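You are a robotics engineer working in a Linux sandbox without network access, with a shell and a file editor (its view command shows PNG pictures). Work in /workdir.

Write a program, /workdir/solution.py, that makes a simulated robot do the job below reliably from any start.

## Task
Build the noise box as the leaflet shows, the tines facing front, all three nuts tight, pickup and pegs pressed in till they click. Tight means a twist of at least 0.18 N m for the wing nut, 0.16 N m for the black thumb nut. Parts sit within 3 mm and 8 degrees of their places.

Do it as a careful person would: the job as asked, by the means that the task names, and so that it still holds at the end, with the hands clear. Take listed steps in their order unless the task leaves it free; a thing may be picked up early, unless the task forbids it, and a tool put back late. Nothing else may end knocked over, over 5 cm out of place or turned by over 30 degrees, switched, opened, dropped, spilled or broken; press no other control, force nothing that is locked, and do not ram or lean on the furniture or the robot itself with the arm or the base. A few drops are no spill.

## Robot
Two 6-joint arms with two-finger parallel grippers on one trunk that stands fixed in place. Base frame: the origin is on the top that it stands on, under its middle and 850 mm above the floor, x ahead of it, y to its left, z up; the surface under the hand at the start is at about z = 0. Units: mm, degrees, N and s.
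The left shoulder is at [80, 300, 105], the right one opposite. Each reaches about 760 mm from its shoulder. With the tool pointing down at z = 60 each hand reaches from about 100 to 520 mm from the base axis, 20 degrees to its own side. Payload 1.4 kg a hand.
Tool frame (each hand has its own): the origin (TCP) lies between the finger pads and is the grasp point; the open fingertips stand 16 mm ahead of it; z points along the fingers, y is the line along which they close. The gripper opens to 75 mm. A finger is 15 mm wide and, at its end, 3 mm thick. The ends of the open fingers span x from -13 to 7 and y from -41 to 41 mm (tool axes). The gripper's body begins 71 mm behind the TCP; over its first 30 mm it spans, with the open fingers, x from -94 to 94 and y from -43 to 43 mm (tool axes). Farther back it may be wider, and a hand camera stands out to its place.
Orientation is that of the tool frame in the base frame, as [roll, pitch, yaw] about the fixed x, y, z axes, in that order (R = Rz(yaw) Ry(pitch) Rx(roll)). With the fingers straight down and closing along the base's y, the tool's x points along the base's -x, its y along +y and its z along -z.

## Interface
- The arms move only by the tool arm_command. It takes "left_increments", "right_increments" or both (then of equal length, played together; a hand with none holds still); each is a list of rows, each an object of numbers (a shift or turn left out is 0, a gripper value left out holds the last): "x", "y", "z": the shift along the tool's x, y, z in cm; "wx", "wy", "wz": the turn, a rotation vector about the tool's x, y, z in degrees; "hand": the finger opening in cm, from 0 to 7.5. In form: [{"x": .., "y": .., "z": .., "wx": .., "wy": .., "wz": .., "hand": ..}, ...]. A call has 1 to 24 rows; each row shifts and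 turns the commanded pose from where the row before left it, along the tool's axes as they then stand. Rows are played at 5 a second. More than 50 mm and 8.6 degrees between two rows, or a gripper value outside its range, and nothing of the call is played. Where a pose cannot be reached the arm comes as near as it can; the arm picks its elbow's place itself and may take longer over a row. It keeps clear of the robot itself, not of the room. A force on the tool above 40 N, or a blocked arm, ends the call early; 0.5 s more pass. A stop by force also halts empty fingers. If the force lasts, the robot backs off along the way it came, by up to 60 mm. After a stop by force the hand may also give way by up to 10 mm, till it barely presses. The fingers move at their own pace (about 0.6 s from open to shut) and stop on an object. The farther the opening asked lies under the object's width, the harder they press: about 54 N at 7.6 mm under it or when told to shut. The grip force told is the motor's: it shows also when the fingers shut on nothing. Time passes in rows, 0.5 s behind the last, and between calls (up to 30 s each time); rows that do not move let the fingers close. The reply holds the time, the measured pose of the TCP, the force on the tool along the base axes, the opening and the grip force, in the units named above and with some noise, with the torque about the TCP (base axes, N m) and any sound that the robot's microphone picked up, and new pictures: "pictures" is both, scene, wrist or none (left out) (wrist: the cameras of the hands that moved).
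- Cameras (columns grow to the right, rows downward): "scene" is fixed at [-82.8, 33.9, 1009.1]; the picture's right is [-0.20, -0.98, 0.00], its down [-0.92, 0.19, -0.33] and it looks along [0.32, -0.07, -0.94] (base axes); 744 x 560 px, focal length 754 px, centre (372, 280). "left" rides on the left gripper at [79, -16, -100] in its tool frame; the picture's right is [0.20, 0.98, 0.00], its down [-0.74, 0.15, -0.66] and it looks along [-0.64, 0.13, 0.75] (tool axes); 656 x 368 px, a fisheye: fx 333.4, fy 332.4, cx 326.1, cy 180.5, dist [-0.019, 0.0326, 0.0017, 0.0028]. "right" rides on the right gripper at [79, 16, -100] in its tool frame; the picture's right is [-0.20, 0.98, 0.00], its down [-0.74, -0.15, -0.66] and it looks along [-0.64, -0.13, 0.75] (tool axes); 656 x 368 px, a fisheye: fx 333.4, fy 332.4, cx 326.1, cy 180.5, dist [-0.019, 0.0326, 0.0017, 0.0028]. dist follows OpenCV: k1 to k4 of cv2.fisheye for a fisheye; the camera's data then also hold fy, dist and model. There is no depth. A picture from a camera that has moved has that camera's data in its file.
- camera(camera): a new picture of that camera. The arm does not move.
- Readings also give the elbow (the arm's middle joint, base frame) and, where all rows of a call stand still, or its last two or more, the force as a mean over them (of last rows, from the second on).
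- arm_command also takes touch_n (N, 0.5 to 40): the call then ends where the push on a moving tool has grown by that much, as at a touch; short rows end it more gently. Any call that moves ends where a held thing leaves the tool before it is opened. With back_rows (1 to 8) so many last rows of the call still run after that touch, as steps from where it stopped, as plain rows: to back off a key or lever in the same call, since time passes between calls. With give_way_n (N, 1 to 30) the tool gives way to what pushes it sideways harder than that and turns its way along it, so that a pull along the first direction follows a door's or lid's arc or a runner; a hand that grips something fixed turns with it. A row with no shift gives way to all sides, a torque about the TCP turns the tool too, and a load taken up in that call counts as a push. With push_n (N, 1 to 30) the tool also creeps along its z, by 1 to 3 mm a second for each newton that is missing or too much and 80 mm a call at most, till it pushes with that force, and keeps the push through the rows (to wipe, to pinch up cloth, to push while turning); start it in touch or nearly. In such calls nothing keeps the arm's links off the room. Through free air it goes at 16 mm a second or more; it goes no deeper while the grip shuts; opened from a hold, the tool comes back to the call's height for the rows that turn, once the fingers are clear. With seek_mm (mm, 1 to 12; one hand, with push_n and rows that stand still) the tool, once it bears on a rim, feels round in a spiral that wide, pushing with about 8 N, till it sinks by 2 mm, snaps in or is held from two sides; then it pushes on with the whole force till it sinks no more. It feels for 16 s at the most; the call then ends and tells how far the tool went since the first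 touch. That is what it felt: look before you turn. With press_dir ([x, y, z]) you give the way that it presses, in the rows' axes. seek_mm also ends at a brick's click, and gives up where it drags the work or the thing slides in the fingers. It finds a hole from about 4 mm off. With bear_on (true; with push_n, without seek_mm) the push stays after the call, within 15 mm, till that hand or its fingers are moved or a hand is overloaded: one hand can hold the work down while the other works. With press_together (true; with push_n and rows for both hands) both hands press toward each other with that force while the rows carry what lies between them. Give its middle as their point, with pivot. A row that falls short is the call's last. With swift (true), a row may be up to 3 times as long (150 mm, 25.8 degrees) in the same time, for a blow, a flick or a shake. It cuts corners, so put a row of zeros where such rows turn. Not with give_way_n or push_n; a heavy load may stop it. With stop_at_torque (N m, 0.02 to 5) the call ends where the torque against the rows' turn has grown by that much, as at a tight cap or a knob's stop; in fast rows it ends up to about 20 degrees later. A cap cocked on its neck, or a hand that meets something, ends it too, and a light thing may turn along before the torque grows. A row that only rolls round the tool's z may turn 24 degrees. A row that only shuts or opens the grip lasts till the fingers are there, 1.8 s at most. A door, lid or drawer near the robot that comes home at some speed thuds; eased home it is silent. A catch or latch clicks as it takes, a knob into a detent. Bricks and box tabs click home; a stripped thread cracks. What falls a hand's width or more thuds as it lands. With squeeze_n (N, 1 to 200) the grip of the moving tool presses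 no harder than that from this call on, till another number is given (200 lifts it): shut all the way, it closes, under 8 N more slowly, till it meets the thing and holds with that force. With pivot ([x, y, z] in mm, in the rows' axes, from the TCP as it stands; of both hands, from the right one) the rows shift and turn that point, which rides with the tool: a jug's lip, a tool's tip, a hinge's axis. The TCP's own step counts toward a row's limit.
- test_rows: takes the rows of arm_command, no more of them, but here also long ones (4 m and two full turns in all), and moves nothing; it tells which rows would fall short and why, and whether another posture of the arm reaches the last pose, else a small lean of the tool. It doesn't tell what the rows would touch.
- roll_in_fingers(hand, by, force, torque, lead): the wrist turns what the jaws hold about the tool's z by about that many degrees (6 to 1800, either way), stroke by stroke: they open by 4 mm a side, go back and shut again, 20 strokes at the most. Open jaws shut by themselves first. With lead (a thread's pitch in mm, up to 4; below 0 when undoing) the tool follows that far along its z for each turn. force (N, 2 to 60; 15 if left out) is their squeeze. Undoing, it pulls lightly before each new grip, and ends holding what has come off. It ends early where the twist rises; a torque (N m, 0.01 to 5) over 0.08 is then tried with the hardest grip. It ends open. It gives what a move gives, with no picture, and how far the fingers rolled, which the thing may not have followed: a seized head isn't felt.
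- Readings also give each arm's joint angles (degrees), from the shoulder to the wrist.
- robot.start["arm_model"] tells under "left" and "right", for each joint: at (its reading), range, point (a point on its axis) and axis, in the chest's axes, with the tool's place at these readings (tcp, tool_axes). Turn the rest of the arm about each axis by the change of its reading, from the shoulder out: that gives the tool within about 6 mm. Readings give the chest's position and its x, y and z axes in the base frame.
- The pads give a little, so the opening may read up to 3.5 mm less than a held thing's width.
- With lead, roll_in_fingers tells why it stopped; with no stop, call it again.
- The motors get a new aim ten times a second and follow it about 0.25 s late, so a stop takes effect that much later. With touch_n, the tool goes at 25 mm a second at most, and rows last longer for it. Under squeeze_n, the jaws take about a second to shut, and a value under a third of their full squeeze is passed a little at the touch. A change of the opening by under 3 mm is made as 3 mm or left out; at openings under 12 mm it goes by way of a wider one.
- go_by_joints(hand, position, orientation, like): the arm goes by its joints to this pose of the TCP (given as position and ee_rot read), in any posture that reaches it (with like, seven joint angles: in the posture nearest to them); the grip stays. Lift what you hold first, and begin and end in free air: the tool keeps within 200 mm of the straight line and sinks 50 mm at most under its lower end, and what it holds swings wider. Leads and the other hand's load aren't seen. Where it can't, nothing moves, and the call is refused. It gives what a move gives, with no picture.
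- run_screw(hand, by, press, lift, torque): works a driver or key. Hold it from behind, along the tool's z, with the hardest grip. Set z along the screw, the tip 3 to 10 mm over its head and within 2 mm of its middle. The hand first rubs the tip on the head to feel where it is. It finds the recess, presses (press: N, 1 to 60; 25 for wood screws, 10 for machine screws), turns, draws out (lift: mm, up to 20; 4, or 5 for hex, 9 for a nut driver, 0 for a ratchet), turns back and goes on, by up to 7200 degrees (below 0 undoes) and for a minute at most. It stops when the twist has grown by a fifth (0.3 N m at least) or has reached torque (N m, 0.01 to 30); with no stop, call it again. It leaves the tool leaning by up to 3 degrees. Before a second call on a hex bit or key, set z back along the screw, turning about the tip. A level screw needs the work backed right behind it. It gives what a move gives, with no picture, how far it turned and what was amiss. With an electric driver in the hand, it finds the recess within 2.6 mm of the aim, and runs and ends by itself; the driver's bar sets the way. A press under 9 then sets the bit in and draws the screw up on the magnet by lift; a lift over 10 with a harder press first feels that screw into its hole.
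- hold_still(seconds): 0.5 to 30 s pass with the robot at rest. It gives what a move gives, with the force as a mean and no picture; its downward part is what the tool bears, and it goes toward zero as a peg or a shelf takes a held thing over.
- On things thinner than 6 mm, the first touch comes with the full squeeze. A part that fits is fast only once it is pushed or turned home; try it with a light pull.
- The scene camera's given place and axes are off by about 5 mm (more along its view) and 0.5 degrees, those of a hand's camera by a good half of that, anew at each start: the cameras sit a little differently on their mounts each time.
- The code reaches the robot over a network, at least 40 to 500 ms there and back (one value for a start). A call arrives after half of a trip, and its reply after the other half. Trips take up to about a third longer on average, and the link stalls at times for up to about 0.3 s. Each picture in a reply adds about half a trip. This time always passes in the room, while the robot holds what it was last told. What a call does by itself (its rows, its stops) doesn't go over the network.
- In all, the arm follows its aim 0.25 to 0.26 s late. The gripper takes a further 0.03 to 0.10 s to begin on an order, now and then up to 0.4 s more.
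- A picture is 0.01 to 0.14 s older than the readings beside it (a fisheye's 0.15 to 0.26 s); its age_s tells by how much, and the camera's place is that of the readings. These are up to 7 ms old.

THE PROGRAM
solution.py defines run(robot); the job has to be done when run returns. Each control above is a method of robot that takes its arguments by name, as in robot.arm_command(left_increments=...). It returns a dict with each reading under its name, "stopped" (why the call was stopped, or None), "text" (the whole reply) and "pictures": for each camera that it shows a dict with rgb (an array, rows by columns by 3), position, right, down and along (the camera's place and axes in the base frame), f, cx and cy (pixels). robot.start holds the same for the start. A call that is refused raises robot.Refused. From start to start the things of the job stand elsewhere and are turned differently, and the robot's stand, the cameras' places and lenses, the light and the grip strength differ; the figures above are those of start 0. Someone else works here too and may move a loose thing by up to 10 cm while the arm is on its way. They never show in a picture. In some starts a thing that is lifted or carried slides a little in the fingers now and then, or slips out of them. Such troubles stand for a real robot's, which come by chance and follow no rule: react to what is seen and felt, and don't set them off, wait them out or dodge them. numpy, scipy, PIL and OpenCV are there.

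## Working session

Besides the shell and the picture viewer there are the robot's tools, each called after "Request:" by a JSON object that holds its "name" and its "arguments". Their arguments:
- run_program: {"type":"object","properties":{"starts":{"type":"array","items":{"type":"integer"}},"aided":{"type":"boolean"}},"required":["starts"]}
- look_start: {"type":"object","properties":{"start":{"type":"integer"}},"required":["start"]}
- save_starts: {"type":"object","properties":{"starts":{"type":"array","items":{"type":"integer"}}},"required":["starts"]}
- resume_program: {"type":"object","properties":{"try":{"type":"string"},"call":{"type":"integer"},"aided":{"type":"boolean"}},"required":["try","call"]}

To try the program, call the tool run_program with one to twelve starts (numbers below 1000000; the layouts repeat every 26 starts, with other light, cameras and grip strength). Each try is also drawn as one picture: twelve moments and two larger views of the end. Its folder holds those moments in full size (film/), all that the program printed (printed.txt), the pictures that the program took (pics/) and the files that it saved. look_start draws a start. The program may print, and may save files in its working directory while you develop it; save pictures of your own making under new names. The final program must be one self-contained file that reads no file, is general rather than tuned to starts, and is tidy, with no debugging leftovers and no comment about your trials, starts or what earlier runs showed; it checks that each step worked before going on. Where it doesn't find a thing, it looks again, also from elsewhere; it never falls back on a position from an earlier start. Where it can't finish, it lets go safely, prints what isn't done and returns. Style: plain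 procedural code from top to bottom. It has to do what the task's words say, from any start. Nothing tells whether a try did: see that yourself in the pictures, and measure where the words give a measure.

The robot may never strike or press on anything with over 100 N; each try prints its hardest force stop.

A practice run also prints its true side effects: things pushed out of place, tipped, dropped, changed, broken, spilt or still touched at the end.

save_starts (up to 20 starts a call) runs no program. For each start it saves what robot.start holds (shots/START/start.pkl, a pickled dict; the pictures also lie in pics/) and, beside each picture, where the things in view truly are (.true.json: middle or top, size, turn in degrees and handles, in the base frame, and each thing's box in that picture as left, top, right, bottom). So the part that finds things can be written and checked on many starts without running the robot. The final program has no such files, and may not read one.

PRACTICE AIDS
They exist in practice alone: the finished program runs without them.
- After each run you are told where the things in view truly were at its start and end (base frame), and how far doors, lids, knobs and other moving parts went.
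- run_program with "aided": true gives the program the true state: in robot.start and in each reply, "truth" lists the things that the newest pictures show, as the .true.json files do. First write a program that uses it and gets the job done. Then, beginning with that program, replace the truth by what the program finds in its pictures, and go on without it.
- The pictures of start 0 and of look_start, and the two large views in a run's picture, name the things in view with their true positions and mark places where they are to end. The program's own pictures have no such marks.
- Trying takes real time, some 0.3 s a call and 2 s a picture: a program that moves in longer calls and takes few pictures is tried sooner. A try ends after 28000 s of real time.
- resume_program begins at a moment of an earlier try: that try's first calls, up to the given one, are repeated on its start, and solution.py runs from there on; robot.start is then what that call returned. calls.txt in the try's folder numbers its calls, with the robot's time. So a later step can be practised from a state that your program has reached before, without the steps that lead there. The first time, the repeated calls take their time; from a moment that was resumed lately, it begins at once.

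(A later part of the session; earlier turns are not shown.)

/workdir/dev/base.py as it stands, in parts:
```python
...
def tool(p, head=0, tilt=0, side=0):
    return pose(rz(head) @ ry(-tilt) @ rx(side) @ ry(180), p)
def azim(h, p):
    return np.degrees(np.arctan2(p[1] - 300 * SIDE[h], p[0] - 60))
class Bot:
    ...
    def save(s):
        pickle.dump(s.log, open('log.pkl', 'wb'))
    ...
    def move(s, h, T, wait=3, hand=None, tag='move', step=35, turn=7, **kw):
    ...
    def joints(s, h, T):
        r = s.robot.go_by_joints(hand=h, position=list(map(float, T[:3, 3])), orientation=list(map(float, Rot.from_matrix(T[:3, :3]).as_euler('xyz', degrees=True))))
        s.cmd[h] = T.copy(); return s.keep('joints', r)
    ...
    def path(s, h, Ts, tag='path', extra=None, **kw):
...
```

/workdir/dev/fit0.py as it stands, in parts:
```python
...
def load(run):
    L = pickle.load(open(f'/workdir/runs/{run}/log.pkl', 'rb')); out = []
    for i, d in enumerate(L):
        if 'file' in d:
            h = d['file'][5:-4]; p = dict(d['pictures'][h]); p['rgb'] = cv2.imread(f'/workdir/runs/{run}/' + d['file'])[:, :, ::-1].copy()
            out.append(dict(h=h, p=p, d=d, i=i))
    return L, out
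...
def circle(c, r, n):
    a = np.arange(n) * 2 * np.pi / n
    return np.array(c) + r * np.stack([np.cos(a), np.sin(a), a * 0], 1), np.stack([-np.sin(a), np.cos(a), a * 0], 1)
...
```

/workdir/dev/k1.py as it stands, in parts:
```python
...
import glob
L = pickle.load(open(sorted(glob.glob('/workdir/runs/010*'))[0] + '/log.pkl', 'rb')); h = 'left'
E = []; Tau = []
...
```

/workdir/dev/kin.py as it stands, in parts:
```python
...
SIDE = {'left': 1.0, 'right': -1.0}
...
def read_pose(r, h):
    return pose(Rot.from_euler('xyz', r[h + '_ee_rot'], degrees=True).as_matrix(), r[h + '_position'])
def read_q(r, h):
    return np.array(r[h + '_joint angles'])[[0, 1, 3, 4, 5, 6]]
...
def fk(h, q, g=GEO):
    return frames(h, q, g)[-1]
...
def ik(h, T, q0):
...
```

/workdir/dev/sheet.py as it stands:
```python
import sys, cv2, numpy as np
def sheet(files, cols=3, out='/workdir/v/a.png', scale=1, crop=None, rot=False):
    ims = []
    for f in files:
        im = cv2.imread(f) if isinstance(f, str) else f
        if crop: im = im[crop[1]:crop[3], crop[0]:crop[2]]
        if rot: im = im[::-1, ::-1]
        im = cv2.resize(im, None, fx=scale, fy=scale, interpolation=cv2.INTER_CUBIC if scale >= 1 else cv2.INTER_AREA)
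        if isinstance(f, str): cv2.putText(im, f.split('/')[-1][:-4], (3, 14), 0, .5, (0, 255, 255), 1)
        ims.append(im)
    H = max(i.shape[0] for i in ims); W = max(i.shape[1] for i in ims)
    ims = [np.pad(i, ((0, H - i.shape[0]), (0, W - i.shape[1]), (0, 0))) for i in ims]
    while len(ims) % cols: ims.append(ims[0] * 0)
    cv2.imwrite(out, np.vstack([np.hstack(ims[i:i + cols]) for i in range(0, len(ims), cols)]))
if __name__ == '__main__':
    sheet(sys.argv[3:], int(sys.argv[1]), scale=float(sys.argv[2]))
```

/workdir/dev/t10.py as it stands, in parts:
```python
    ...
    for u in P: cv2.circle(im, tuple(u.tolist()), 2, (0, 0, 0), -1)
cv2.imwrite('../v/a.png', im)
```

View /workdir/v/a.png

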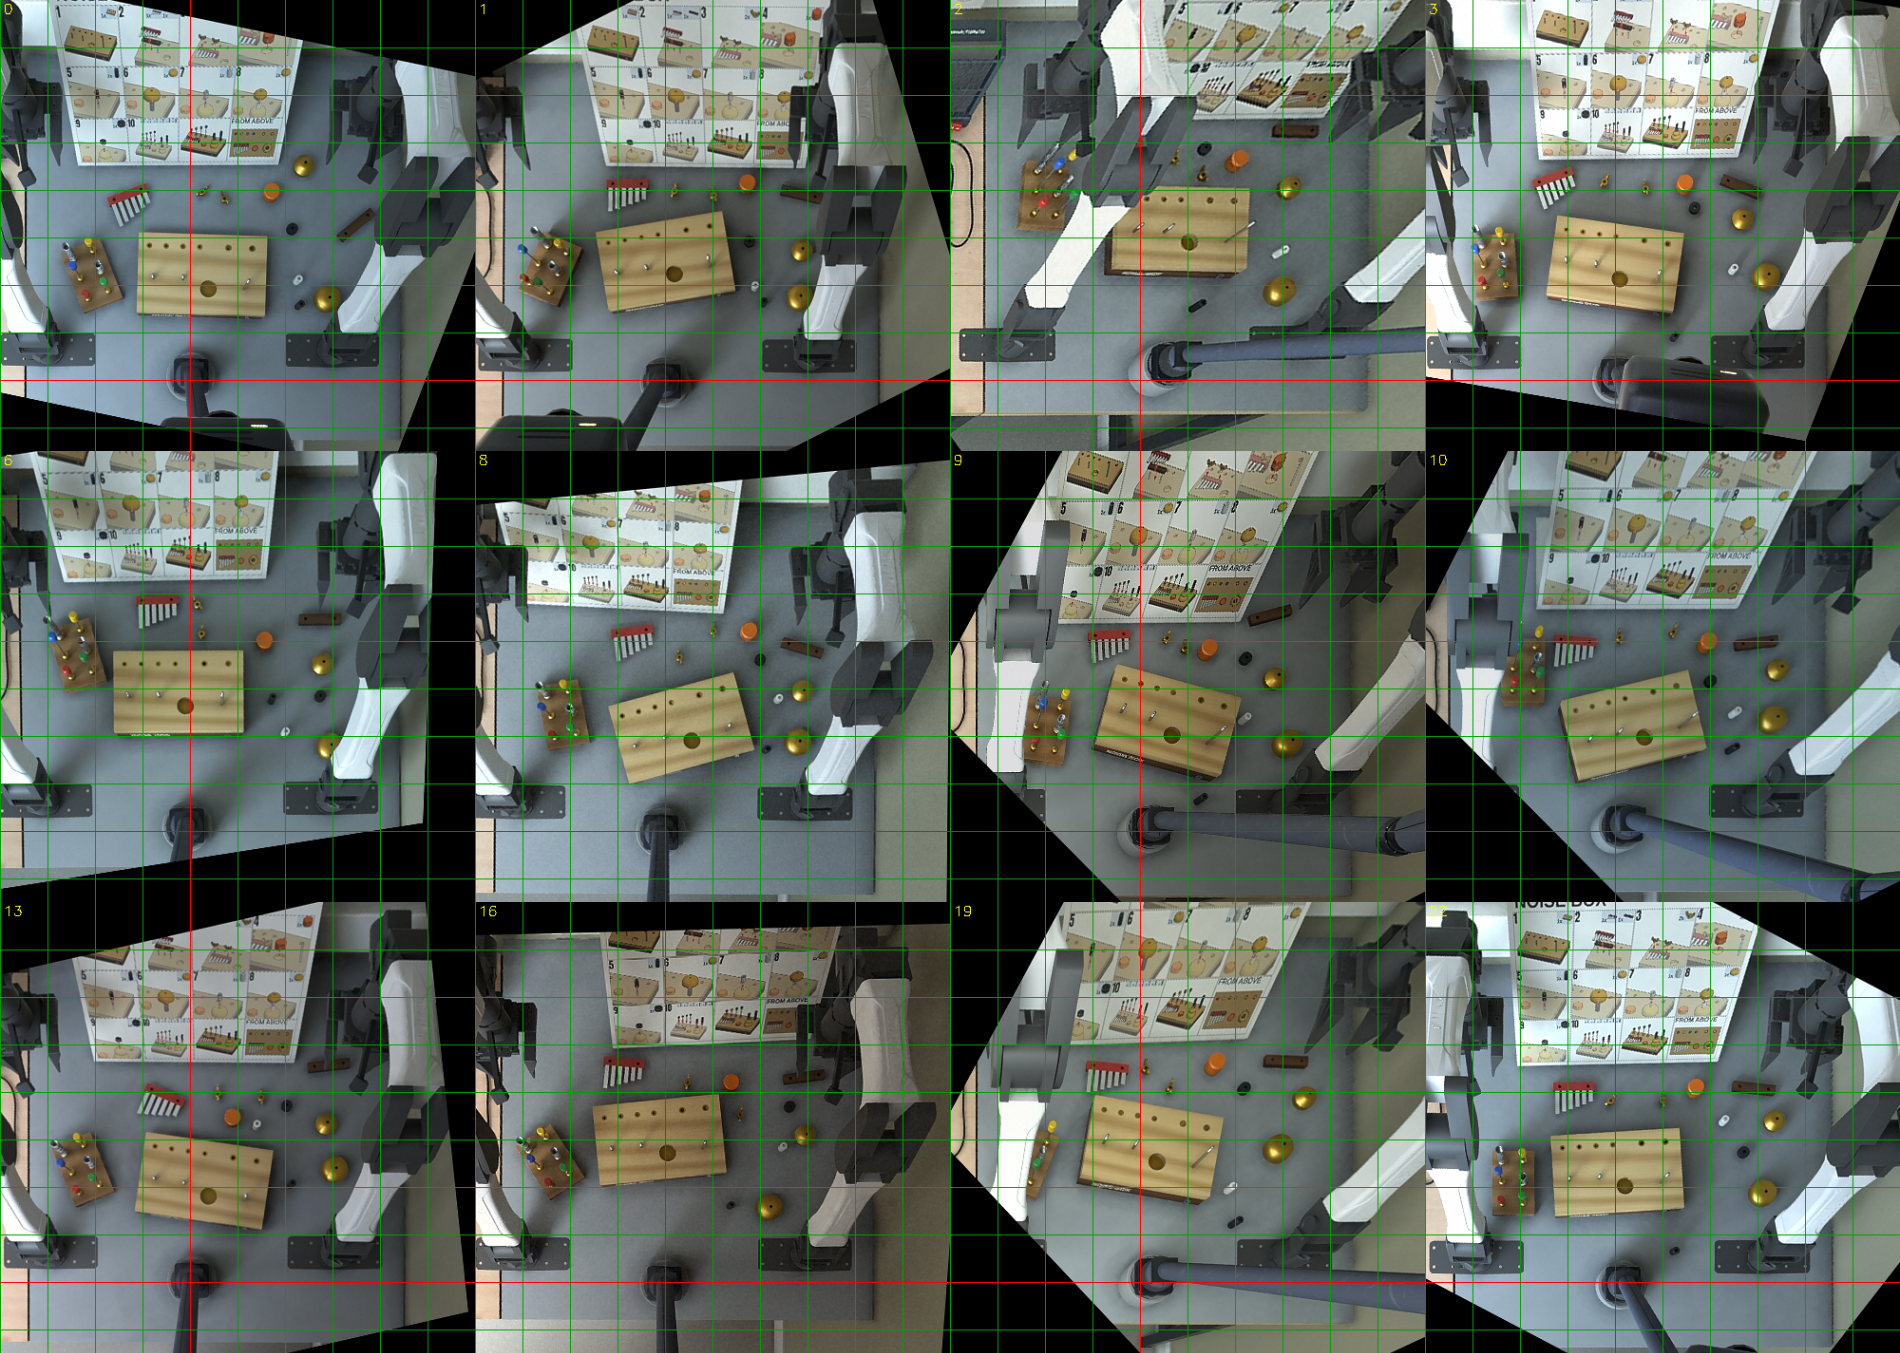

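```bash
cd /workdir; cat > solution.py <<'EOF'
import sys; sys.path.insert(0, '/workdir/dev')
from base import *
def run(robot):
    b = Bot(robot); rng = np.random.default_rng(int(abs(robot.start['left_position'][0]) * 10))
    A0 = np.array([1.2, 2.3, 1.8, 2.2, 1.8, 1.5])
    for h, s in SIDE.items():
        b.joints(h, tool((360, 290 * s, 165), 0, 12))
        for p, tilt in (((200, 130 * s, 175), 8), ((330, 20 * s, 175), 18)):
            T = tool(p, azim(h, p), tilt); b.move(h, T, wait=5); q0 = ik(h, T, read_q(b.r, h))
            for k in range(40):
                q = ik(h, read_pose(b.r, h), read_q(b.r, h))
                sg = np.where(rng.random(6) < 0.5 + np.clip((q0 - q) / 3, -.5, .5), 1, -1) * (rng.random(6) < .85)
                dq = sg * rng.uniform(0.05, 1.0, 6) * [.6, 1, 1, 1, 1, 1]; a = sg * A0 * rng.uniform(.6, 1.4, 6); bias = rng.uniform(-.4, .4, 6) * [.3, 1, 1, 1, 1, 1] + [0, -.2, -.3, .3, 0, 0]
                g = np.array([1, 1, 0, 0, 1, 0]); r = q + bias
                try: b.path(h, [fk(h, r), fk(h, r + (dq + a) * g), fk(h, r + dq * g), fk(h, r + dq + a * (1 - g)), fk(h, r + dq), fk(h, r + dq)], 'pulse', dict(h=h, q=q, dq=dq, a=a, bias=bias, place=p))
                except robot.Refused as ex: print(ex)
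        b.move(h, tool((360, 290 * s, 165), 0, 12))
    b.save()
EOF
```

```text
(no output)
```

Request:
{"name": "run_program", "arguments": {"starts": [2,7,12], "aided": true}}

```text
start 2: the program ran to its end; ended at 311 s after 168 calls; force stops 0; side effects: none; picture: runs/011_start2/film.png
truly, at the start (base frame, mm): noise box body middle [276.0, -30.0, 55.0], turned -92.0 degrees; walnut bridge middle [493.0, -288.0, 5.0], turned -92.0 degrees; tine comb middle [438.0, 61.0, 5.0], turned -71.0 degrees; long black sleeve middle [131.0, -81.0, 15.0], turned -124.0 degrees; large bell middle [164.0, -256.0, 12.0], turned -113.0 degrees; short white sleeve middle [242.0, -254.0, 11.0], turned -117.0 degrees; small bell middle [376.0, -276.0, 10.0], turned -91.0 degrees; wing nut middle [438.0, -41.0, 9.0], turned -2.0 degrees; wing nut middle [403.0, -97.0, 9.0], turned 10.0 degrees; orange pickup middle [429.0, -164.0, 11.0], turned -85.0 degrees; black thumb nut middle [459.0, -103.0, 5.0], turned -100.0 degrees; short spring peg middle [359.0, 209.0, 36.0], turned -95.0 degrees; long spring peg middle [407.0, 249.0, 50.0], turned -95.0 degrees; red tone peg middle [319.0, 257.0, 35.0], turned -95.0 degrees; yellow tone peg middle [403.0, 205.0, 43.0], turned -95.0 degrees; green tone peg middle [315.0, 213.0, 51.0], turned -95.0 degrees
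truly, at the end (base frame, mm): noise box body middle [276.0, -30.0, 55.0], turned -92.0 degrees; walnut bridge middle [493.0, -288.0, 5.0], turned -92.0 degrees; tine comb middle [438.0, 61.0, 5.0], turned -71.0 degrees; long black sleeve middle [131.0, -81.0, 15.0], turned -124.0 degrees; large bell middle [164.0, -256.0, 12.0], turned -113.0 degrees; short white sleeve middle [242.0, -254.0, 11.0], turned -117.0 degrees; small bell middle [376.0, -276.0, 10.0], turned -91.0 degrees; wing nut middle [438.0, -41.0, 9.0], turned -2.0 degrees; wing nut middle [403.0, -97.0, 9.0], turned 10.0 degrees; orange pickup middle [429.0, -164.0, 11.0], turned -85.0 degrees; black thumb nut middle [459.0, -103.0, 5.0], turned -100.0 degrees; short spring peg middle [359.0, 209.0, 36.0], turned -95.0 degrees; long spring peg middle [407.0, 249.0, 50.0], turned -95.0 degrees; red tone peg middle [319.0, 257.0, 35.0], turned -95.0 degrees; yellow tone peg middle [403.0, 205.0, 43.0], turned -95.0 degrees; green tone peg middle [315.0, 213.0, 51.0], turned -95.0 degrees

start 7: the program ran to its end; ended at 338 s after 168 calls; force stops 0; side effects: none; picture: runs/011_start7/film.png
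truly, at the start (base frame, mm): noise box body middle [197.0, -7.0, 55.0], turned -74.0 degrees; walnut bridge middle [348.0, -293.0, 5.0], turned -89.0 degrees; tine comb middle [392.0, 127.0, 5.0], turned -92.0 degrees; long black sleeve middle [215.0, -191.0, 15.0], turned -107.0 degrees; large bell middle [195.0, -314.0, 12.0], turned -93.0 degrees; short white sleeve middle [201.0, -231.0, 11.0], turned -113.0 degrees; small bell middle [284.0, -350.0, 10.0], turned -115.0 degrees; wing nut middle [387.0, -11.0, 9.0], turned 15.0 degrees; wing nut middle [380.0, -104.0, 9.0], turned -18.0 degrees; orange pickup middle [392.0, -161.0, 11.0], turned -81.0 degrees; black thumb nut middle [297.0, -251.0, 5.0], turned -84.0 degrees; short spring peg middle [305.0, 227.0, 36.0], turned -89.0 degrees; long spring peg middle [348.0, 272.0, 50.0], turned -89.0 degrees; red tone peg middle [260.0, 270.0, 35.0], turned -89.0 degrees; yellow tone peg middle [349.0, 228.0, 43.0], turned -89.0 degrees; green tone peg middle [261.0, 226.0, 51.0], turned -89.0 degrees
truly, at the end (base frame, mm): noise box body middle [197.0, -7.0, 55.0], turned -74.0 degrees; walnut bridge middle [348.0, -293.0, 5.0], turned -89.0 degrees; tine comb middle [392.0, 127.0, 5.0], turned -92.0 degrees; long black sleeve middle [215.0, -191.0, 15.0], turned -107.0 degrees; large bell middle [195.0, -314.0, 12.0], turned -93.0 degrees; short white sleeve middle [201.0, -231.0, 11.0], turned -113.0 degrees; small bell middle [284.0, -350.0, 10.0], turned -115.0 degrees; wing nut middle [387.0, -11.0, 9.0], turned 15.0 degrees; wing nut middle [380.0, -104.0, 9.0], turned -18.0 degrees; orange pickup middle [392.0, -161.0, 11.0], turned -81.0 degrees; black thumb nut middle [297.0, -251.0, 5.0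], turned -84.0 degrees; short spring peg middle [305.0, 227.0, 36.0], turned -89.0 degrees; long spring peg middle [348.0, 272.0, 50.0], turned -89.0 degrees; red tone peg middle [260.0, 270.0, 35.0], turned -89.0 degrees; yellow tone peg middle [349.0, 228.0, 43.0], turned -89.0 degrees; green tone peg middle [261.0, 226.0, 51.0], turned -89.0 degrees

start 12: the program ran to its end; ended at 369 s after 168 calls; force stops 0; side effects: none; picture: runs/011_start12/film.png
truly, at the start (base frame, mm): noise box body middle [246.0, -23.0, 55.0], turned -83.0 degrees; walnut bridge middle [534.0, -256.0, 5.0], turned -94.0 degrees; tine comb middle [360.0, 195.0, 5.0], turned -115.0 degrees; long black sleeve middle [358.0, -215.0, 15.0], turned -102.0 degrees; large bell middle [258.0, -288.0, 12.0], turned -75.0 degrees; short white sleeve middle [251.0, -211.0, 11.0], turned -110.0 degrees; small bell middle [351.0, -287.0, 10.0], turned -60.0 degrees; wing nut middle [471.0, -25.0, 9.0], turned -48.0 degrees; wing nut middle [436.0, -92.0, 9.0], turned -10.0 degrees; orange pickup middle [424.0, -147.0, 11.0], turned -94.0 degrees; black thumb nut middle [375.0, -157.0, 5.0], turned -94.0 degrees; short spring peg middle [193.0, 205.0, 36.0], turned -99.0 degrees; long spring peg middle [244.0, 242.0, 50.0], turned -99.0 degrees; red tone peg middle [157.0, 255.0, 35.0], turned -99.0 degrees; yellow tone peg middle [237.0, 198.0, 43.0], turned -99.0 degrees; green tone peg middle [150.0, 212.0, 51.0], turned -99.0 degrees
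truly, at the end (base frame, mm): noise box body middle [246.0, -23.0, 55.0], turned -83.0 degrees; walnut bridge middle [534.0, -256.0, 5.0], turned -94.0 degrees; tine comb middle [360.0, 195.0, 5.0], turned -115.0 degrees; long black sleeve middle [358.0, -215.0, 15.0], turned -102.0 degrees; large bell middle [258.0, -288.0, 12.0], turned -75.0 degrees; short white sleeve middle [251.0, -211.0, 11.0], turned -110.0 degrees; small bell middle [351.0, -287.0, 10.0], turned -60.0 degrees; wing nut middle [471.0, -25.0, 9.0], turned -48.0 degrees; wing nut middle [436.0, -92.0, 9.0], turned -10.0 degrees; orange pickup middle [424.0, -147.0, 11.0], turned -94.0 degrees; black thumb nut middle [375.0, -157.0, 5.0], turned -94.0 degrees; short spring peg middle [193.0, 205.0, 36.0], turned -99.0 degrees; long spring peg middle [244.0, 242.0, 50.0], turned -99.0 degrees; red tone peg middle [157.0, 255.0, 35.0], turned -99.0 degrees; yellow tone peg middle [237.0, 198.0, 43.0], turned -99.0 degrees; green tone peg middle [150.0, 212.0, 51.0], turned -99.0 degrees
```

```bash
cd /workdir/dev; cat > k2.py <<'EOF'
from base import *
import glob, cv2
D = []
for run in sorted(glob.glob('/workdir/runs/011*')):
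    for d in pickle.load(open(run + '/log.pkl', 'rb')):
        if d['tag'] == 'pulse':
            h = d['h']; D.append(((run[-2:], h, d['place'][0]), d['dq'], d['a'], d['bias'], ik(h, read_pose(d, h), read_q(d, h)) - d['q']))
keys = sorted(set(d[0] for d in D)); K = np.array([keys.index(d[0]) for d in D]); dq, a, bias, y = [np.array([d[i] for d in D]) for i in (1, 2, 3, 4)]
im = np.full((660, 1980, 3), 255, np.uint8)
for j in range(6):
    s = np.sign(a[:, j]); m = (s != 0) & (s * y[:, j] > 0.12)
    A = np.c_[dq[:, j], a[:, j], bias[:, j], -np.eye(len(keys))[K] * s[:, None], np.eye(len(keys))[K]]
    c = np.linalg.lstsq(A[m], y[m, j], rcond=None)[0]; n = len(keys)
    print('j', j, 'gain dq,a,bias', c[:3], 'rms', round(np.std(A[m] @ c - y[m, j]), 2), 'idle', round(np.std(y[s == 0, j]), 2), round(np.mean(y[s == 0, j]), 2)); print('   thr', c[3:3 + n], '\n   off', c[3 + n:])
    for p, v, sg in zip(A @ c, y[:, j], s):
        cv2.circle(im, (int(j * 330 + 165 + p * 80), int(330 - v * 150)), 2, (0, 0, 255) if sg > 0 else (255, 0, 0) if sg < 0 else (0, 160, 0), -1)
cv2.imwrite('../v/a.png', im)
EOF
python3 k2.py
```

```text
j 0 gain dq,a,bias [0.75 0.33 0.91] rms 0.12 idle 0.1 -0.03
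   thr [0.2  0.24 0.18 0.25 0.17 0.19 0.3  0.3  0.21 0.23 0.3  0.27] 
   off [ 0.04  0.04 -0.09 -0.12 -0.08 -0.06  0.04 -0.01  0.04  0.01  0.07  0.1 ]
j 1 gain dq,a,bias [0.87 0.55 0.94] rms 0.18 idle 0.07 -0.02
   thr [0.7  1.2  0.75 1.27 0.75 1.27 0.79 1.39 0.65 1.3  0.8  1.24] 
   off [0.14 0.23 0.03 0.1  0.12 0.38 0.09 0.19 0.01 0.18 0.14 0.36]
j 2 gain dq,a,bias [0.79 0.48 0.83] rms 0.3 idle 0.15 -0.04
   thr [0.57 0.56 0.72 0.76 0.75 0.67 0.67 0.65 0.78 0.69 0.7  0.79] 
   off [0.08 0.09 0.23 0.37 0.23 0.14 0.14 0.19 0.31 0.21 0.11 0.02]
j 3 gain dq,a,bias [0.56 0.41 0.69] rms 0.16 idle 0.07 0.01
   thr [0.76 0.66 0.55 0.55 0.86 0.73 0.76 0.68 0.68 0.71 0.7  0.83] 
   off [ 0.05  0.14  0.03 -0.1   0.06  0.07  0.07  0.09 -0.01  0.06  0.1   0.08]
j 4 gain dq,a,bias [0.66 0.34 0.66] rms 0.08 idle 0.08 -0.01
   thr [0.47 0.43 0.45 0.45 0.67 0.68 0.5  0.5  0.65 0.67 0.5  0.49] 
   off [-0.02 -0.02 -0.08 -0.07 -0.01  0.02 -0.02  0.02 -0.   -0.02 -0.    0.01]
j 5 gain dq,a,bias [0.57 0.4  0.79] rms 0.12 idle 0.06 0.03
   thr [0.51 0.48 0.42 0.41 0.38 0.37 0.3  0.35 0.52 0.53 0.55 0.55] 
   off [-0.    0.   -0.04 -0.06 -0.05 -0.02  0.1   0.05  0.05 -0.01  0.01  0.06]
```

View /workdir/v/a.png

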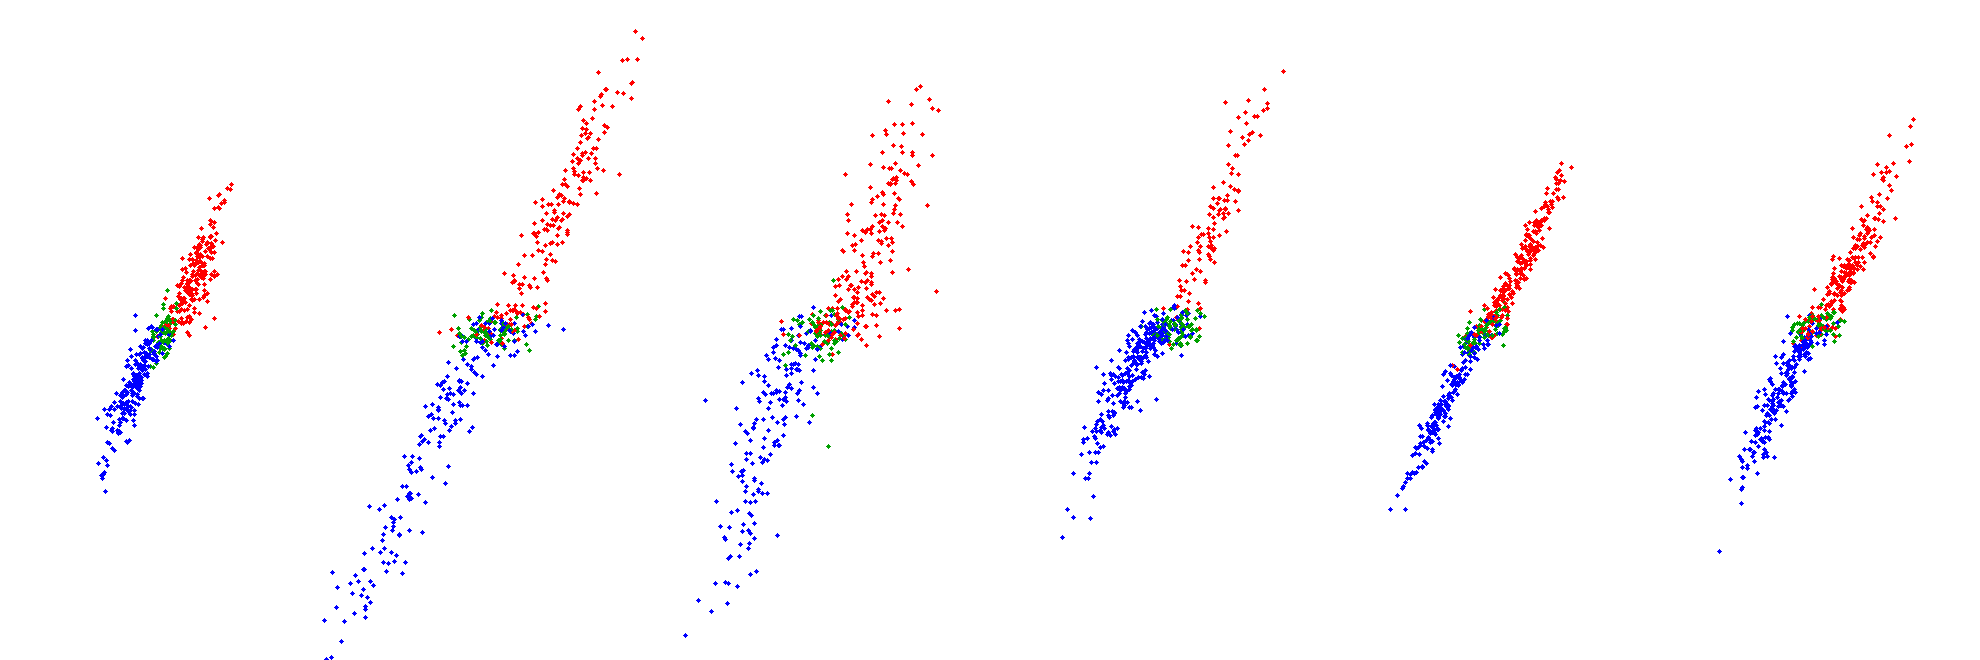

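```bash
cd /workdir/dev; cat > z1.py <<'EOF'
import cv2, numpy as np
from sheet import sheet
def crop(f, x, y, r, out=380):
    im = cv2.imread('../runs/006_start0/' + f); im = np.pad(im, ((100, 100), (100, 100), (0, 0)))
    c = im[y + 100 - r:y + 100 + r, x + 100 - r:x + 100 + r][::-1, ::-1]
    c = (255 * (c / 255.) ** 0.75).astype(np.uint8)
    return cv2.resize(c, (out, out), interpolation=cv2.INTER_CUBIC)
sheet([crop('p004_left.png', 265, 93, 36), crop('p004_left.png', 357, 80, 36), crop('p017_right.png', 298, 108, 36), crop('p017_right.png', 366, 149, 36), crop('p016_right.png', 288, 86, 48),
       crop('p015_right.png', 298, 73, 55), crop('p020_right.png', 178, 57, 60), crop('p018_right.png', 288, 96, 36), crop('p020_right.png', 283, 78, 36), crop('p019_right.png', 285, 73, 30),
       crop('p002_left.png', 372, 85, 90), crop('p003_left.png', 345, 105, 105), crop('p014_right.png', 290, 73, 80), crop('p008_left.png', 365, 90, 70), crop('p019_right.png', 548, 155, 60),
       crop('p009_left.png', 590, 140, 110), crop('p010_left.png', 585, 110, 110), crop('p011_left.png', 350, 80, 95), crop('p012_left.png', 360, 95, 100), crop('p006_left.png', 325, 72, 36)], 5)
EOF
python3 z1.py
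```

```text
(no output)
```

View /workdir/v/a.png

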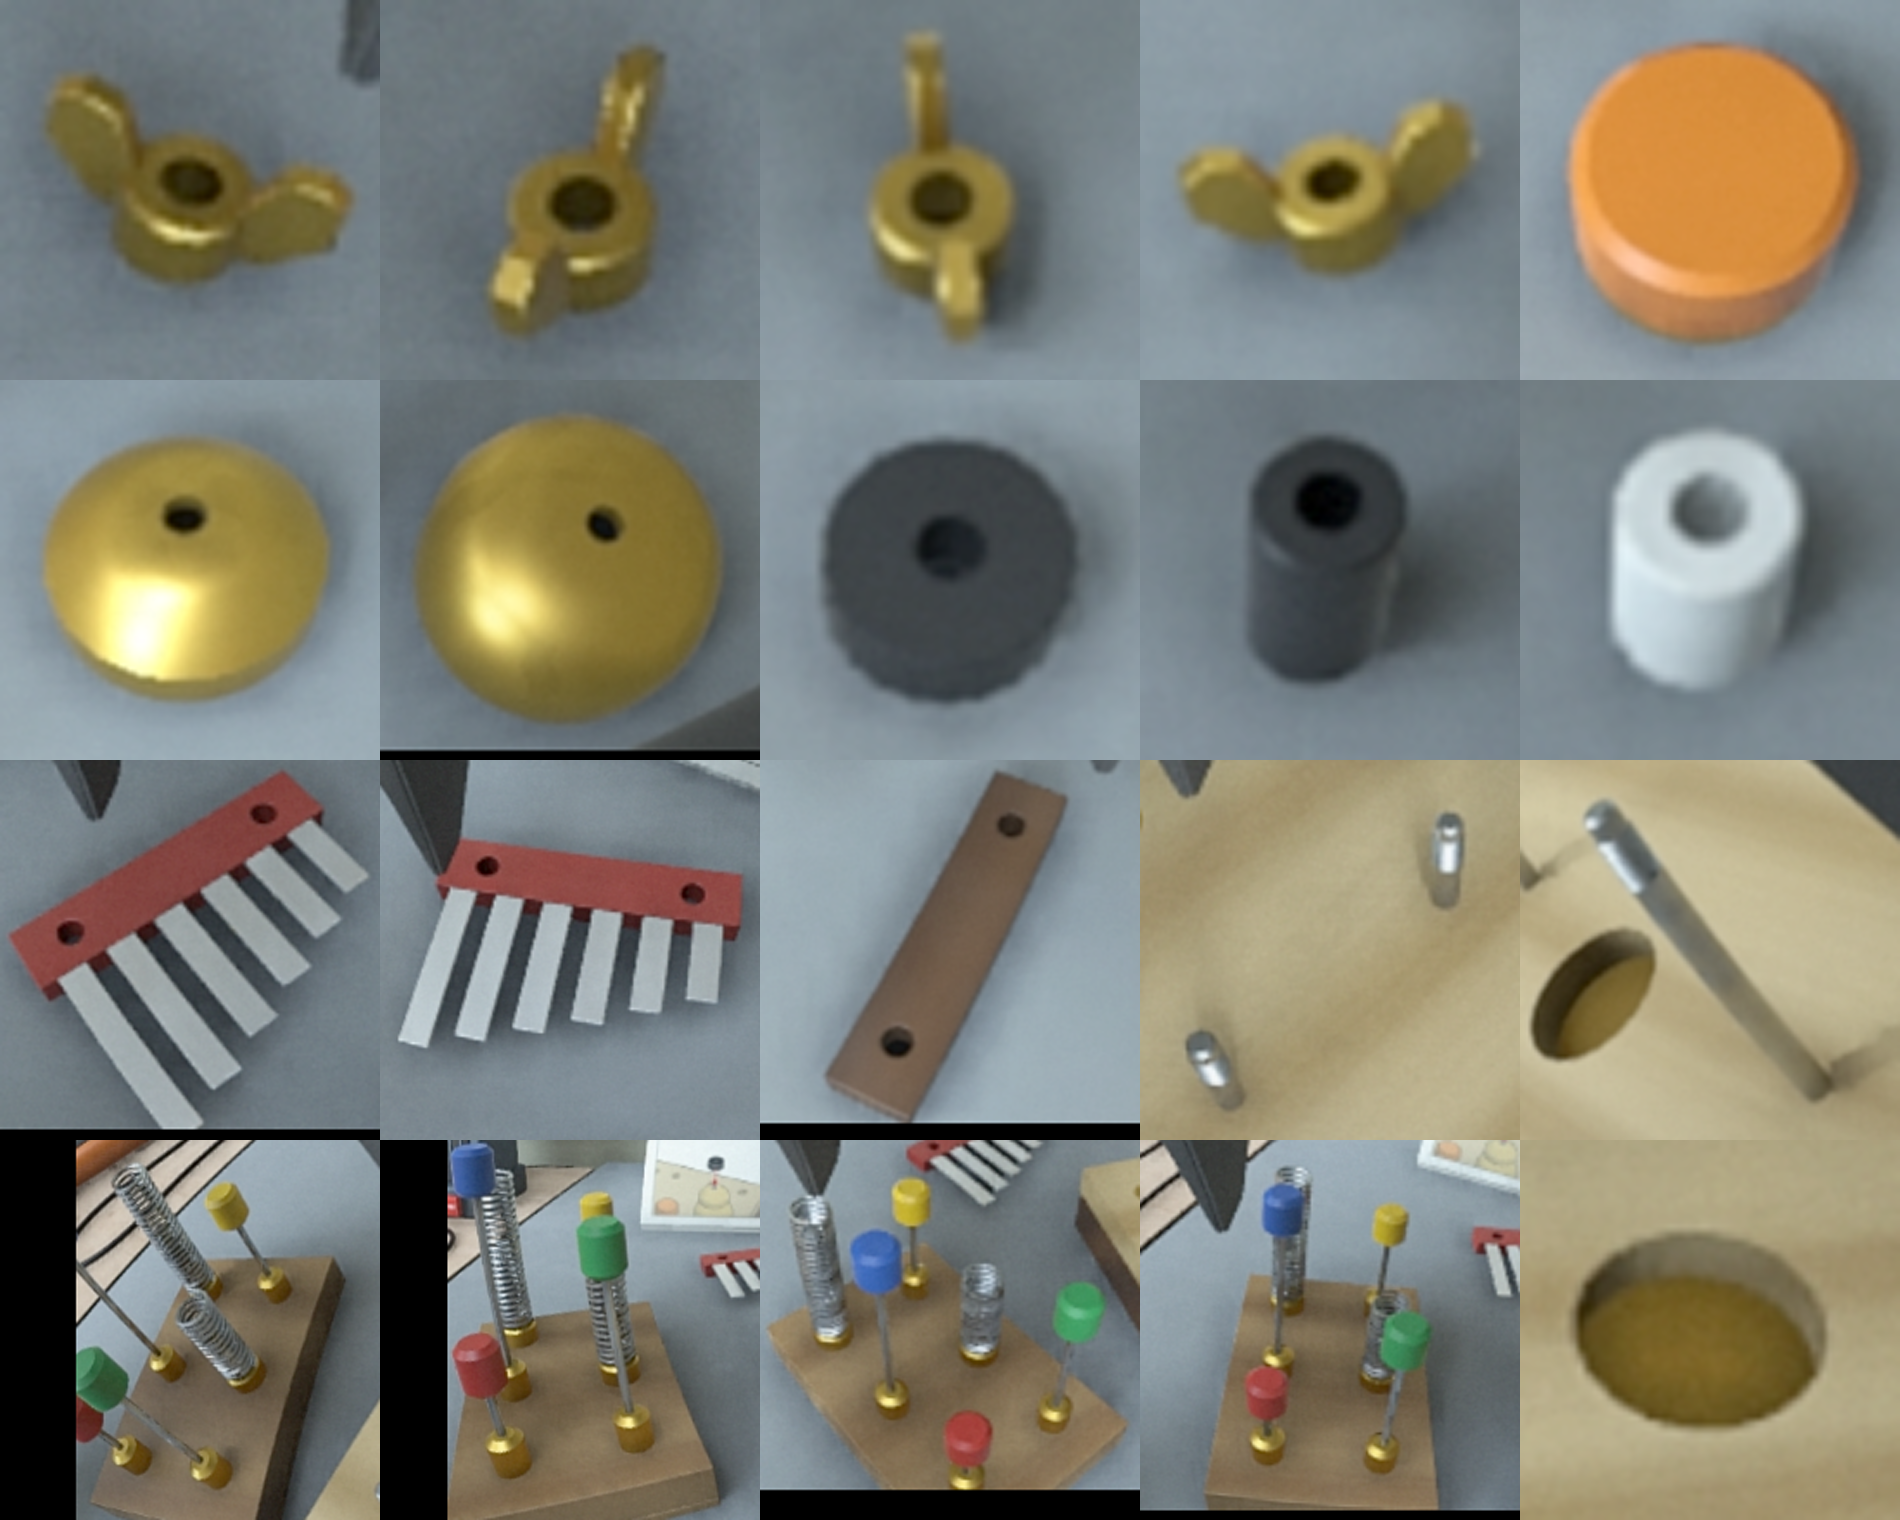

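```bash
mkdir -p /workdir/src; cd /workdir/src; cat > a_geometry.py <<'EOF'
"""Builds the noise box with two soft arms, guided by the cameras on the hands.

Lengths are in mm and angles in degrees. A pose is a 4 x 4 matrix. "Read" poses are those that the motors report;
all other poses are true ones, from a model of the arms that is corrected with every picture.
"""
import itertools

import cv2
import numpy as np
from scipy.spatial import ConvexHull
from scipy.spatial.transform import Rotation

# ---------------------------------------------------------------- poses

def rx(a):
    c, s = np.cos(np.radians(a)), np.sin(np.radians(a))
    return np.array([[1, 0, 0], [0, c, -s], [0, s, c]])


def ry(a):
    c, s = np.cos(np.radians(a)), np.sin(np.radians(a))
    return np.array([[c, 0, s], [0, 1, 0], [-s, 0, c]])


def rz(a):
    c, s = np.cos(np.radians(a)), np.sin(np.radians(a))
    return np.array([[c, -s, 0], [s, c, 0], [0, 0, 1]])


def pose(R=np.eye(3), p=(0, 0, 0)):
    T = np.eye(4)
    T[:3, :3], T[:3, 3] = R, p
    return T


def shift(x, y, z):
    return pose(p=(x, y, z))


def inverse(T):
    return pose(T[:3, :3].T, -T[:3, :3].T @ T[:3, 3])


def place(T, points):
    return np.asarray(points) @ T[:3, :3].T + T[:3, 3]


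def twist(v):
    """The pose of a shift v[:3] and a rotation vector v[3:]."""
    return pose(cv2.Rodrigues(np.radians(v[3:6]))[0], v[:3])


def untwist(T):
    return np.r_[T[:3, 3], Rotation.from_matrix(T[:3, :3]).as_rotvec(degrees=True)]


def gap(A, B):
    """The shift and turn from pose A to pose B, along the base axes."""
    return untwist(pose(B[:3, :3] @ A[:3, :3].T, B[:3, 3] - A[:3, 3]))


def yaw_of(T):
    return np.degrees(np.arctan2(T[1, 0], T[0, 0]))


def wrap(angle, period=360):
    return (angle + period / 2) % period - period / 2


def length(v):
    return np.linalg.norm(v, axis=-1)


# ---------------------------------------------------------------- arm kinematics

SIDE = {'left': 1.0, 'right': -1.0}
JOINT_LOW = np.array([-148.0, -88, 2, -88, 2, -118])
JOINT_HIGH = np.array([173.0, 118, 175, 88, 178, 118])
JOINT_AXIS = (2, 1, 1, 1, 0, 2)
LINK_MASSES = ((1, 1.3, (0, 0, 132)), (2, 1.0, (122, 0, 50)), (3, 0.45, (10, 0, -50)), (4, 0.4, (0, 0, -15)),
               (5, 0.7, (-10, 0, -90)))


def link_poses(hand, q):
    """The poses of the six links and of the tool."""
    s = SIDE[hand]
    steps = (pose(rz(-s * q[0]), (60, 300 * s, 0)), pose(ry(q[1]), (20, 0, 105)), pose(ry(q[2] - 90), (0, 0, 264)),
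             pose(ry(q[3] - 90), (245, 0, 60)), pose(rx(s * (q[4] - 90)), (0, 0, -74)), pose(rz(s * q[5])),
             pose(ry(180), (-44, 0, -166.2)))
    return np.array(list(itertools.accumulate(steps, np.matmul)))


def joint_axes(hand, links):
    s = SIDE[hand]
    return links[range(6), :3, JOINT_AXIS] * np.array([-s, 1, 1, 1, s, s])[:, None]


def jacobian(hand, links, point):
    """How a point that rides on the tool shifts, and the tool turns, for a degree of each joint."""
    axes = joint_axes(hand, links)
    return np.hstack([np.radians(np.cross(axes, point - links[:6, :3, 3])), axes]).T


def gravity_torques(hand, q):
    links = link_poses(hand, q)
    axes, torques = joint_axes(hand, links), np.zeros(6)
    for link, mass, centre in LINK_MASSES:
        arm = place(links[link], centre) - links[:link + 1, :3, 3]
        torques[:link + 1] += (axes[:link + 1, 1] * arm[:, 0] - axes[:link + 1, 0] * arm[:, 1]) * mass * 0.00981
    return torques


def solve_joints(hand, T):
    """The joint angles at which the tool is read at T, elbow up; None beyond the arm's length."""
    s = SIDE[hand]
    wrist = T @ inverse(pose(ry(180), (-44, 0, -166.2)))
    x, y, z = wrist[:3, 3] - (60, 300 * s, 105)
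    azimuth = np.degrees(np.arctan2(y, x))
    pitch, lean, roll = Rotation.from_matrix(rz(-azimuth) @ wrist[:3, :3]).as_euler('YXZ', degrees=True)
    out, up = np.hypot(x, y) - 20 + 74 * np.sin(np.radians(pitch)), z + 74 * np.cos(np.radians(pitch))
    span, forearm = np.hypot(out, up), np.hypot(245, 60)
    if not 60 < span < 264 + forearm - 4:
        return None
    shoulder = np.arctan2(out, up) - np.arccos((264 ** 2 + span ** 2 - forearm ** 2) / (2 * 264 * span))
    slope = np.degrees(np.arctan2(60, 245) - np.arctan2(up - 264 * np.cos(shoulder), out - 264 * np.sin(shoulder)))
    shoulder = np.degrees(shoulder)
    return np.array([-s * azimuth, shoulder, slope - shoulder + 90, pitch - slope + 90, 90 + s * lean, s * roll])


# ---------------------------------------------------------------- cameras

def project(picture, points):
    """The pixels of points in the camera's frame."""
    x, y, z = np.moveaxis(points, -1, 0)
    if 'dist' in picture:
        r = np.hypot(x, y) + 1e-6
        angle, k = np.arctan2(r, z), picture['dist']
        a2 = np.minimum(angle * angle, 2.5)
        scale = angle * (1 + a2 * (k[0] + a2 * (k[1] + a2 * (k[2] + a2 * k[3])))) / r
    else:
        scale = 1 / np.maximum(z, 1e-3)
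    return np.stack([picture['cx'] + picture['f'] * scale * x,
                     picture['cy'] + picture.get('fy', picture['f']) * scale * y], -1)


def rays(picture, pixels):
    """The directions of pixels in the camera's frame."""
    x = (pixels[..., 0] - picture['cx']) / picture['f']
    y = (pixels[..., 1] - picture['cy']) / picture.get('fy', picture['f'])
    r = np.hypot(x, y) + 1e-9
    angle = np.arctan(r)
    if 'dist' in picture:
        k = picture['dist']
        for _ in range(8):
            a2 = angle * angle
            angle = r / (1 + a2 * (k[0] + a2 * (k[1] + a2 * (k[2] + a2 * k[3]))))
    return np.stack([np.sin(angle) * x / r, np.sin(angle) * y / r, np.cos(angle)], -1)


def sample(image, pixels):
    """The image's values at an array of pixels (two axes of them); zero outside."""
    pixels = pixels.astype(np.float32)
    return cv2.remap(image, pixels[..., 0], pixels[..., 1], cv2.INTER_LINEAR)


EOF
cat > ../dev/build.py <<'EOF'
import glob
src = ''.join(open(f).read() for f in sorted(glob.glob('/workdir/src/[a-z]_*.py')))
open('/workdir/dev/lib.py', 'w').write(src)
EOF
cd ../dev; python3 build.py; python3 - <<'EOF'
import lib, kin, numpy as np, time
rng=np.random.default_rng(0)
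for h in ('left','right'):
    for k in range(4):
        q=np.array([20,30,70,60,90,0])+rng.uniform(-30,30,6)*[1,1,1,1,1,3]
        T=lib.link_poses(h,q)[-1]; t=time.time(); s=lib.solve_joints(h,T)
        print(abs(T-kin.fk(h,q)).max(), abs(s-q).max(), time.time()-t, abs(lib.jacobian(h,lib.link_poses(h,q),T[:3,3])-kin.jac(h,q)[1]).max())
print(lib.gravity_torques('left',[0,25,75,80,90,0]))
EOF
sed -n 1,60p t10.py
```

```text
0.0 1.4210854715202004e-14 0.000720977783203125 0.0
0.0 4.263256414560601e-14 0.00023317337036132812 0.0
0.0 1.4210854715202004e-14 0.00016355514526367188 0.0
0.0 4.263256414560601e-14 0.00016450881958007812 0.0
0.0 0.0 0.00014781951904296875 0.0
0.0 1.4210854715202004e-14 0.00014209747314453125 0.0
0.0 2.842170943040401e-14 0.00013709068298339844 0.0
0.0 1.4210854715202004e-14 0.00014591217041015625 0.0
[ 0.          8.56890636  5.06646259 -0.024525    0.          0.        ]
from fit0 import *
exec(open('t3.py').read().split('out = {}')[0])
L = pickle.load(open(f'/workdir/runs/008_start5/log.pkl', 'rb')); h = 'left'
im = np.full((1000, 1500, 3), 255, np.uint8)
for j in range(6):
    D = [d for d in L if d['tag'] == f'stair{j}']; q = np.array([exact_q(d, h) for d in D]); qc = np.array([ik(h, d['cmd'][h], q[0]) for d in D])
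    tau = np.array([np.degrees(jac(h, a)[1][:3].T) @ np.array(d[h + '_mean force']) / 1000 + jac(h, a)[1][3:].T @ np.array(d[h + '_wrist_torque']) for a, d in zip(q, D)])
    e = qc - q; print(j, 'k', np.degrees(np.polyfit(e[:, j], tau[:, j], 1)[0]), 'others moved', np.ptp(q, axis=0), 'tau range', tau.min(0), tau.max(0))
    ox, oy = j % 3 * 500 + 250, j // 3 * 500 + 250; s = 150 if j == 0 else 75
    cv2.line(im, (ox - 240, oy + 240), (ox + 240, oy - 240), (200, 200, 200))
    P = np.c_[ox + s * (qc[:, j] - qc[0, j]), oy - s * (q[:, j] - qc[0, j])].astype(np.int32); cv2.polylines(im, [P], False, (0, 0, 255))
    for u in P: cv2.circle(im, tuple(u.tolist()), 2, (0, 0, 0), -1)
cv2.imwrite('../v/a.png', im)
```

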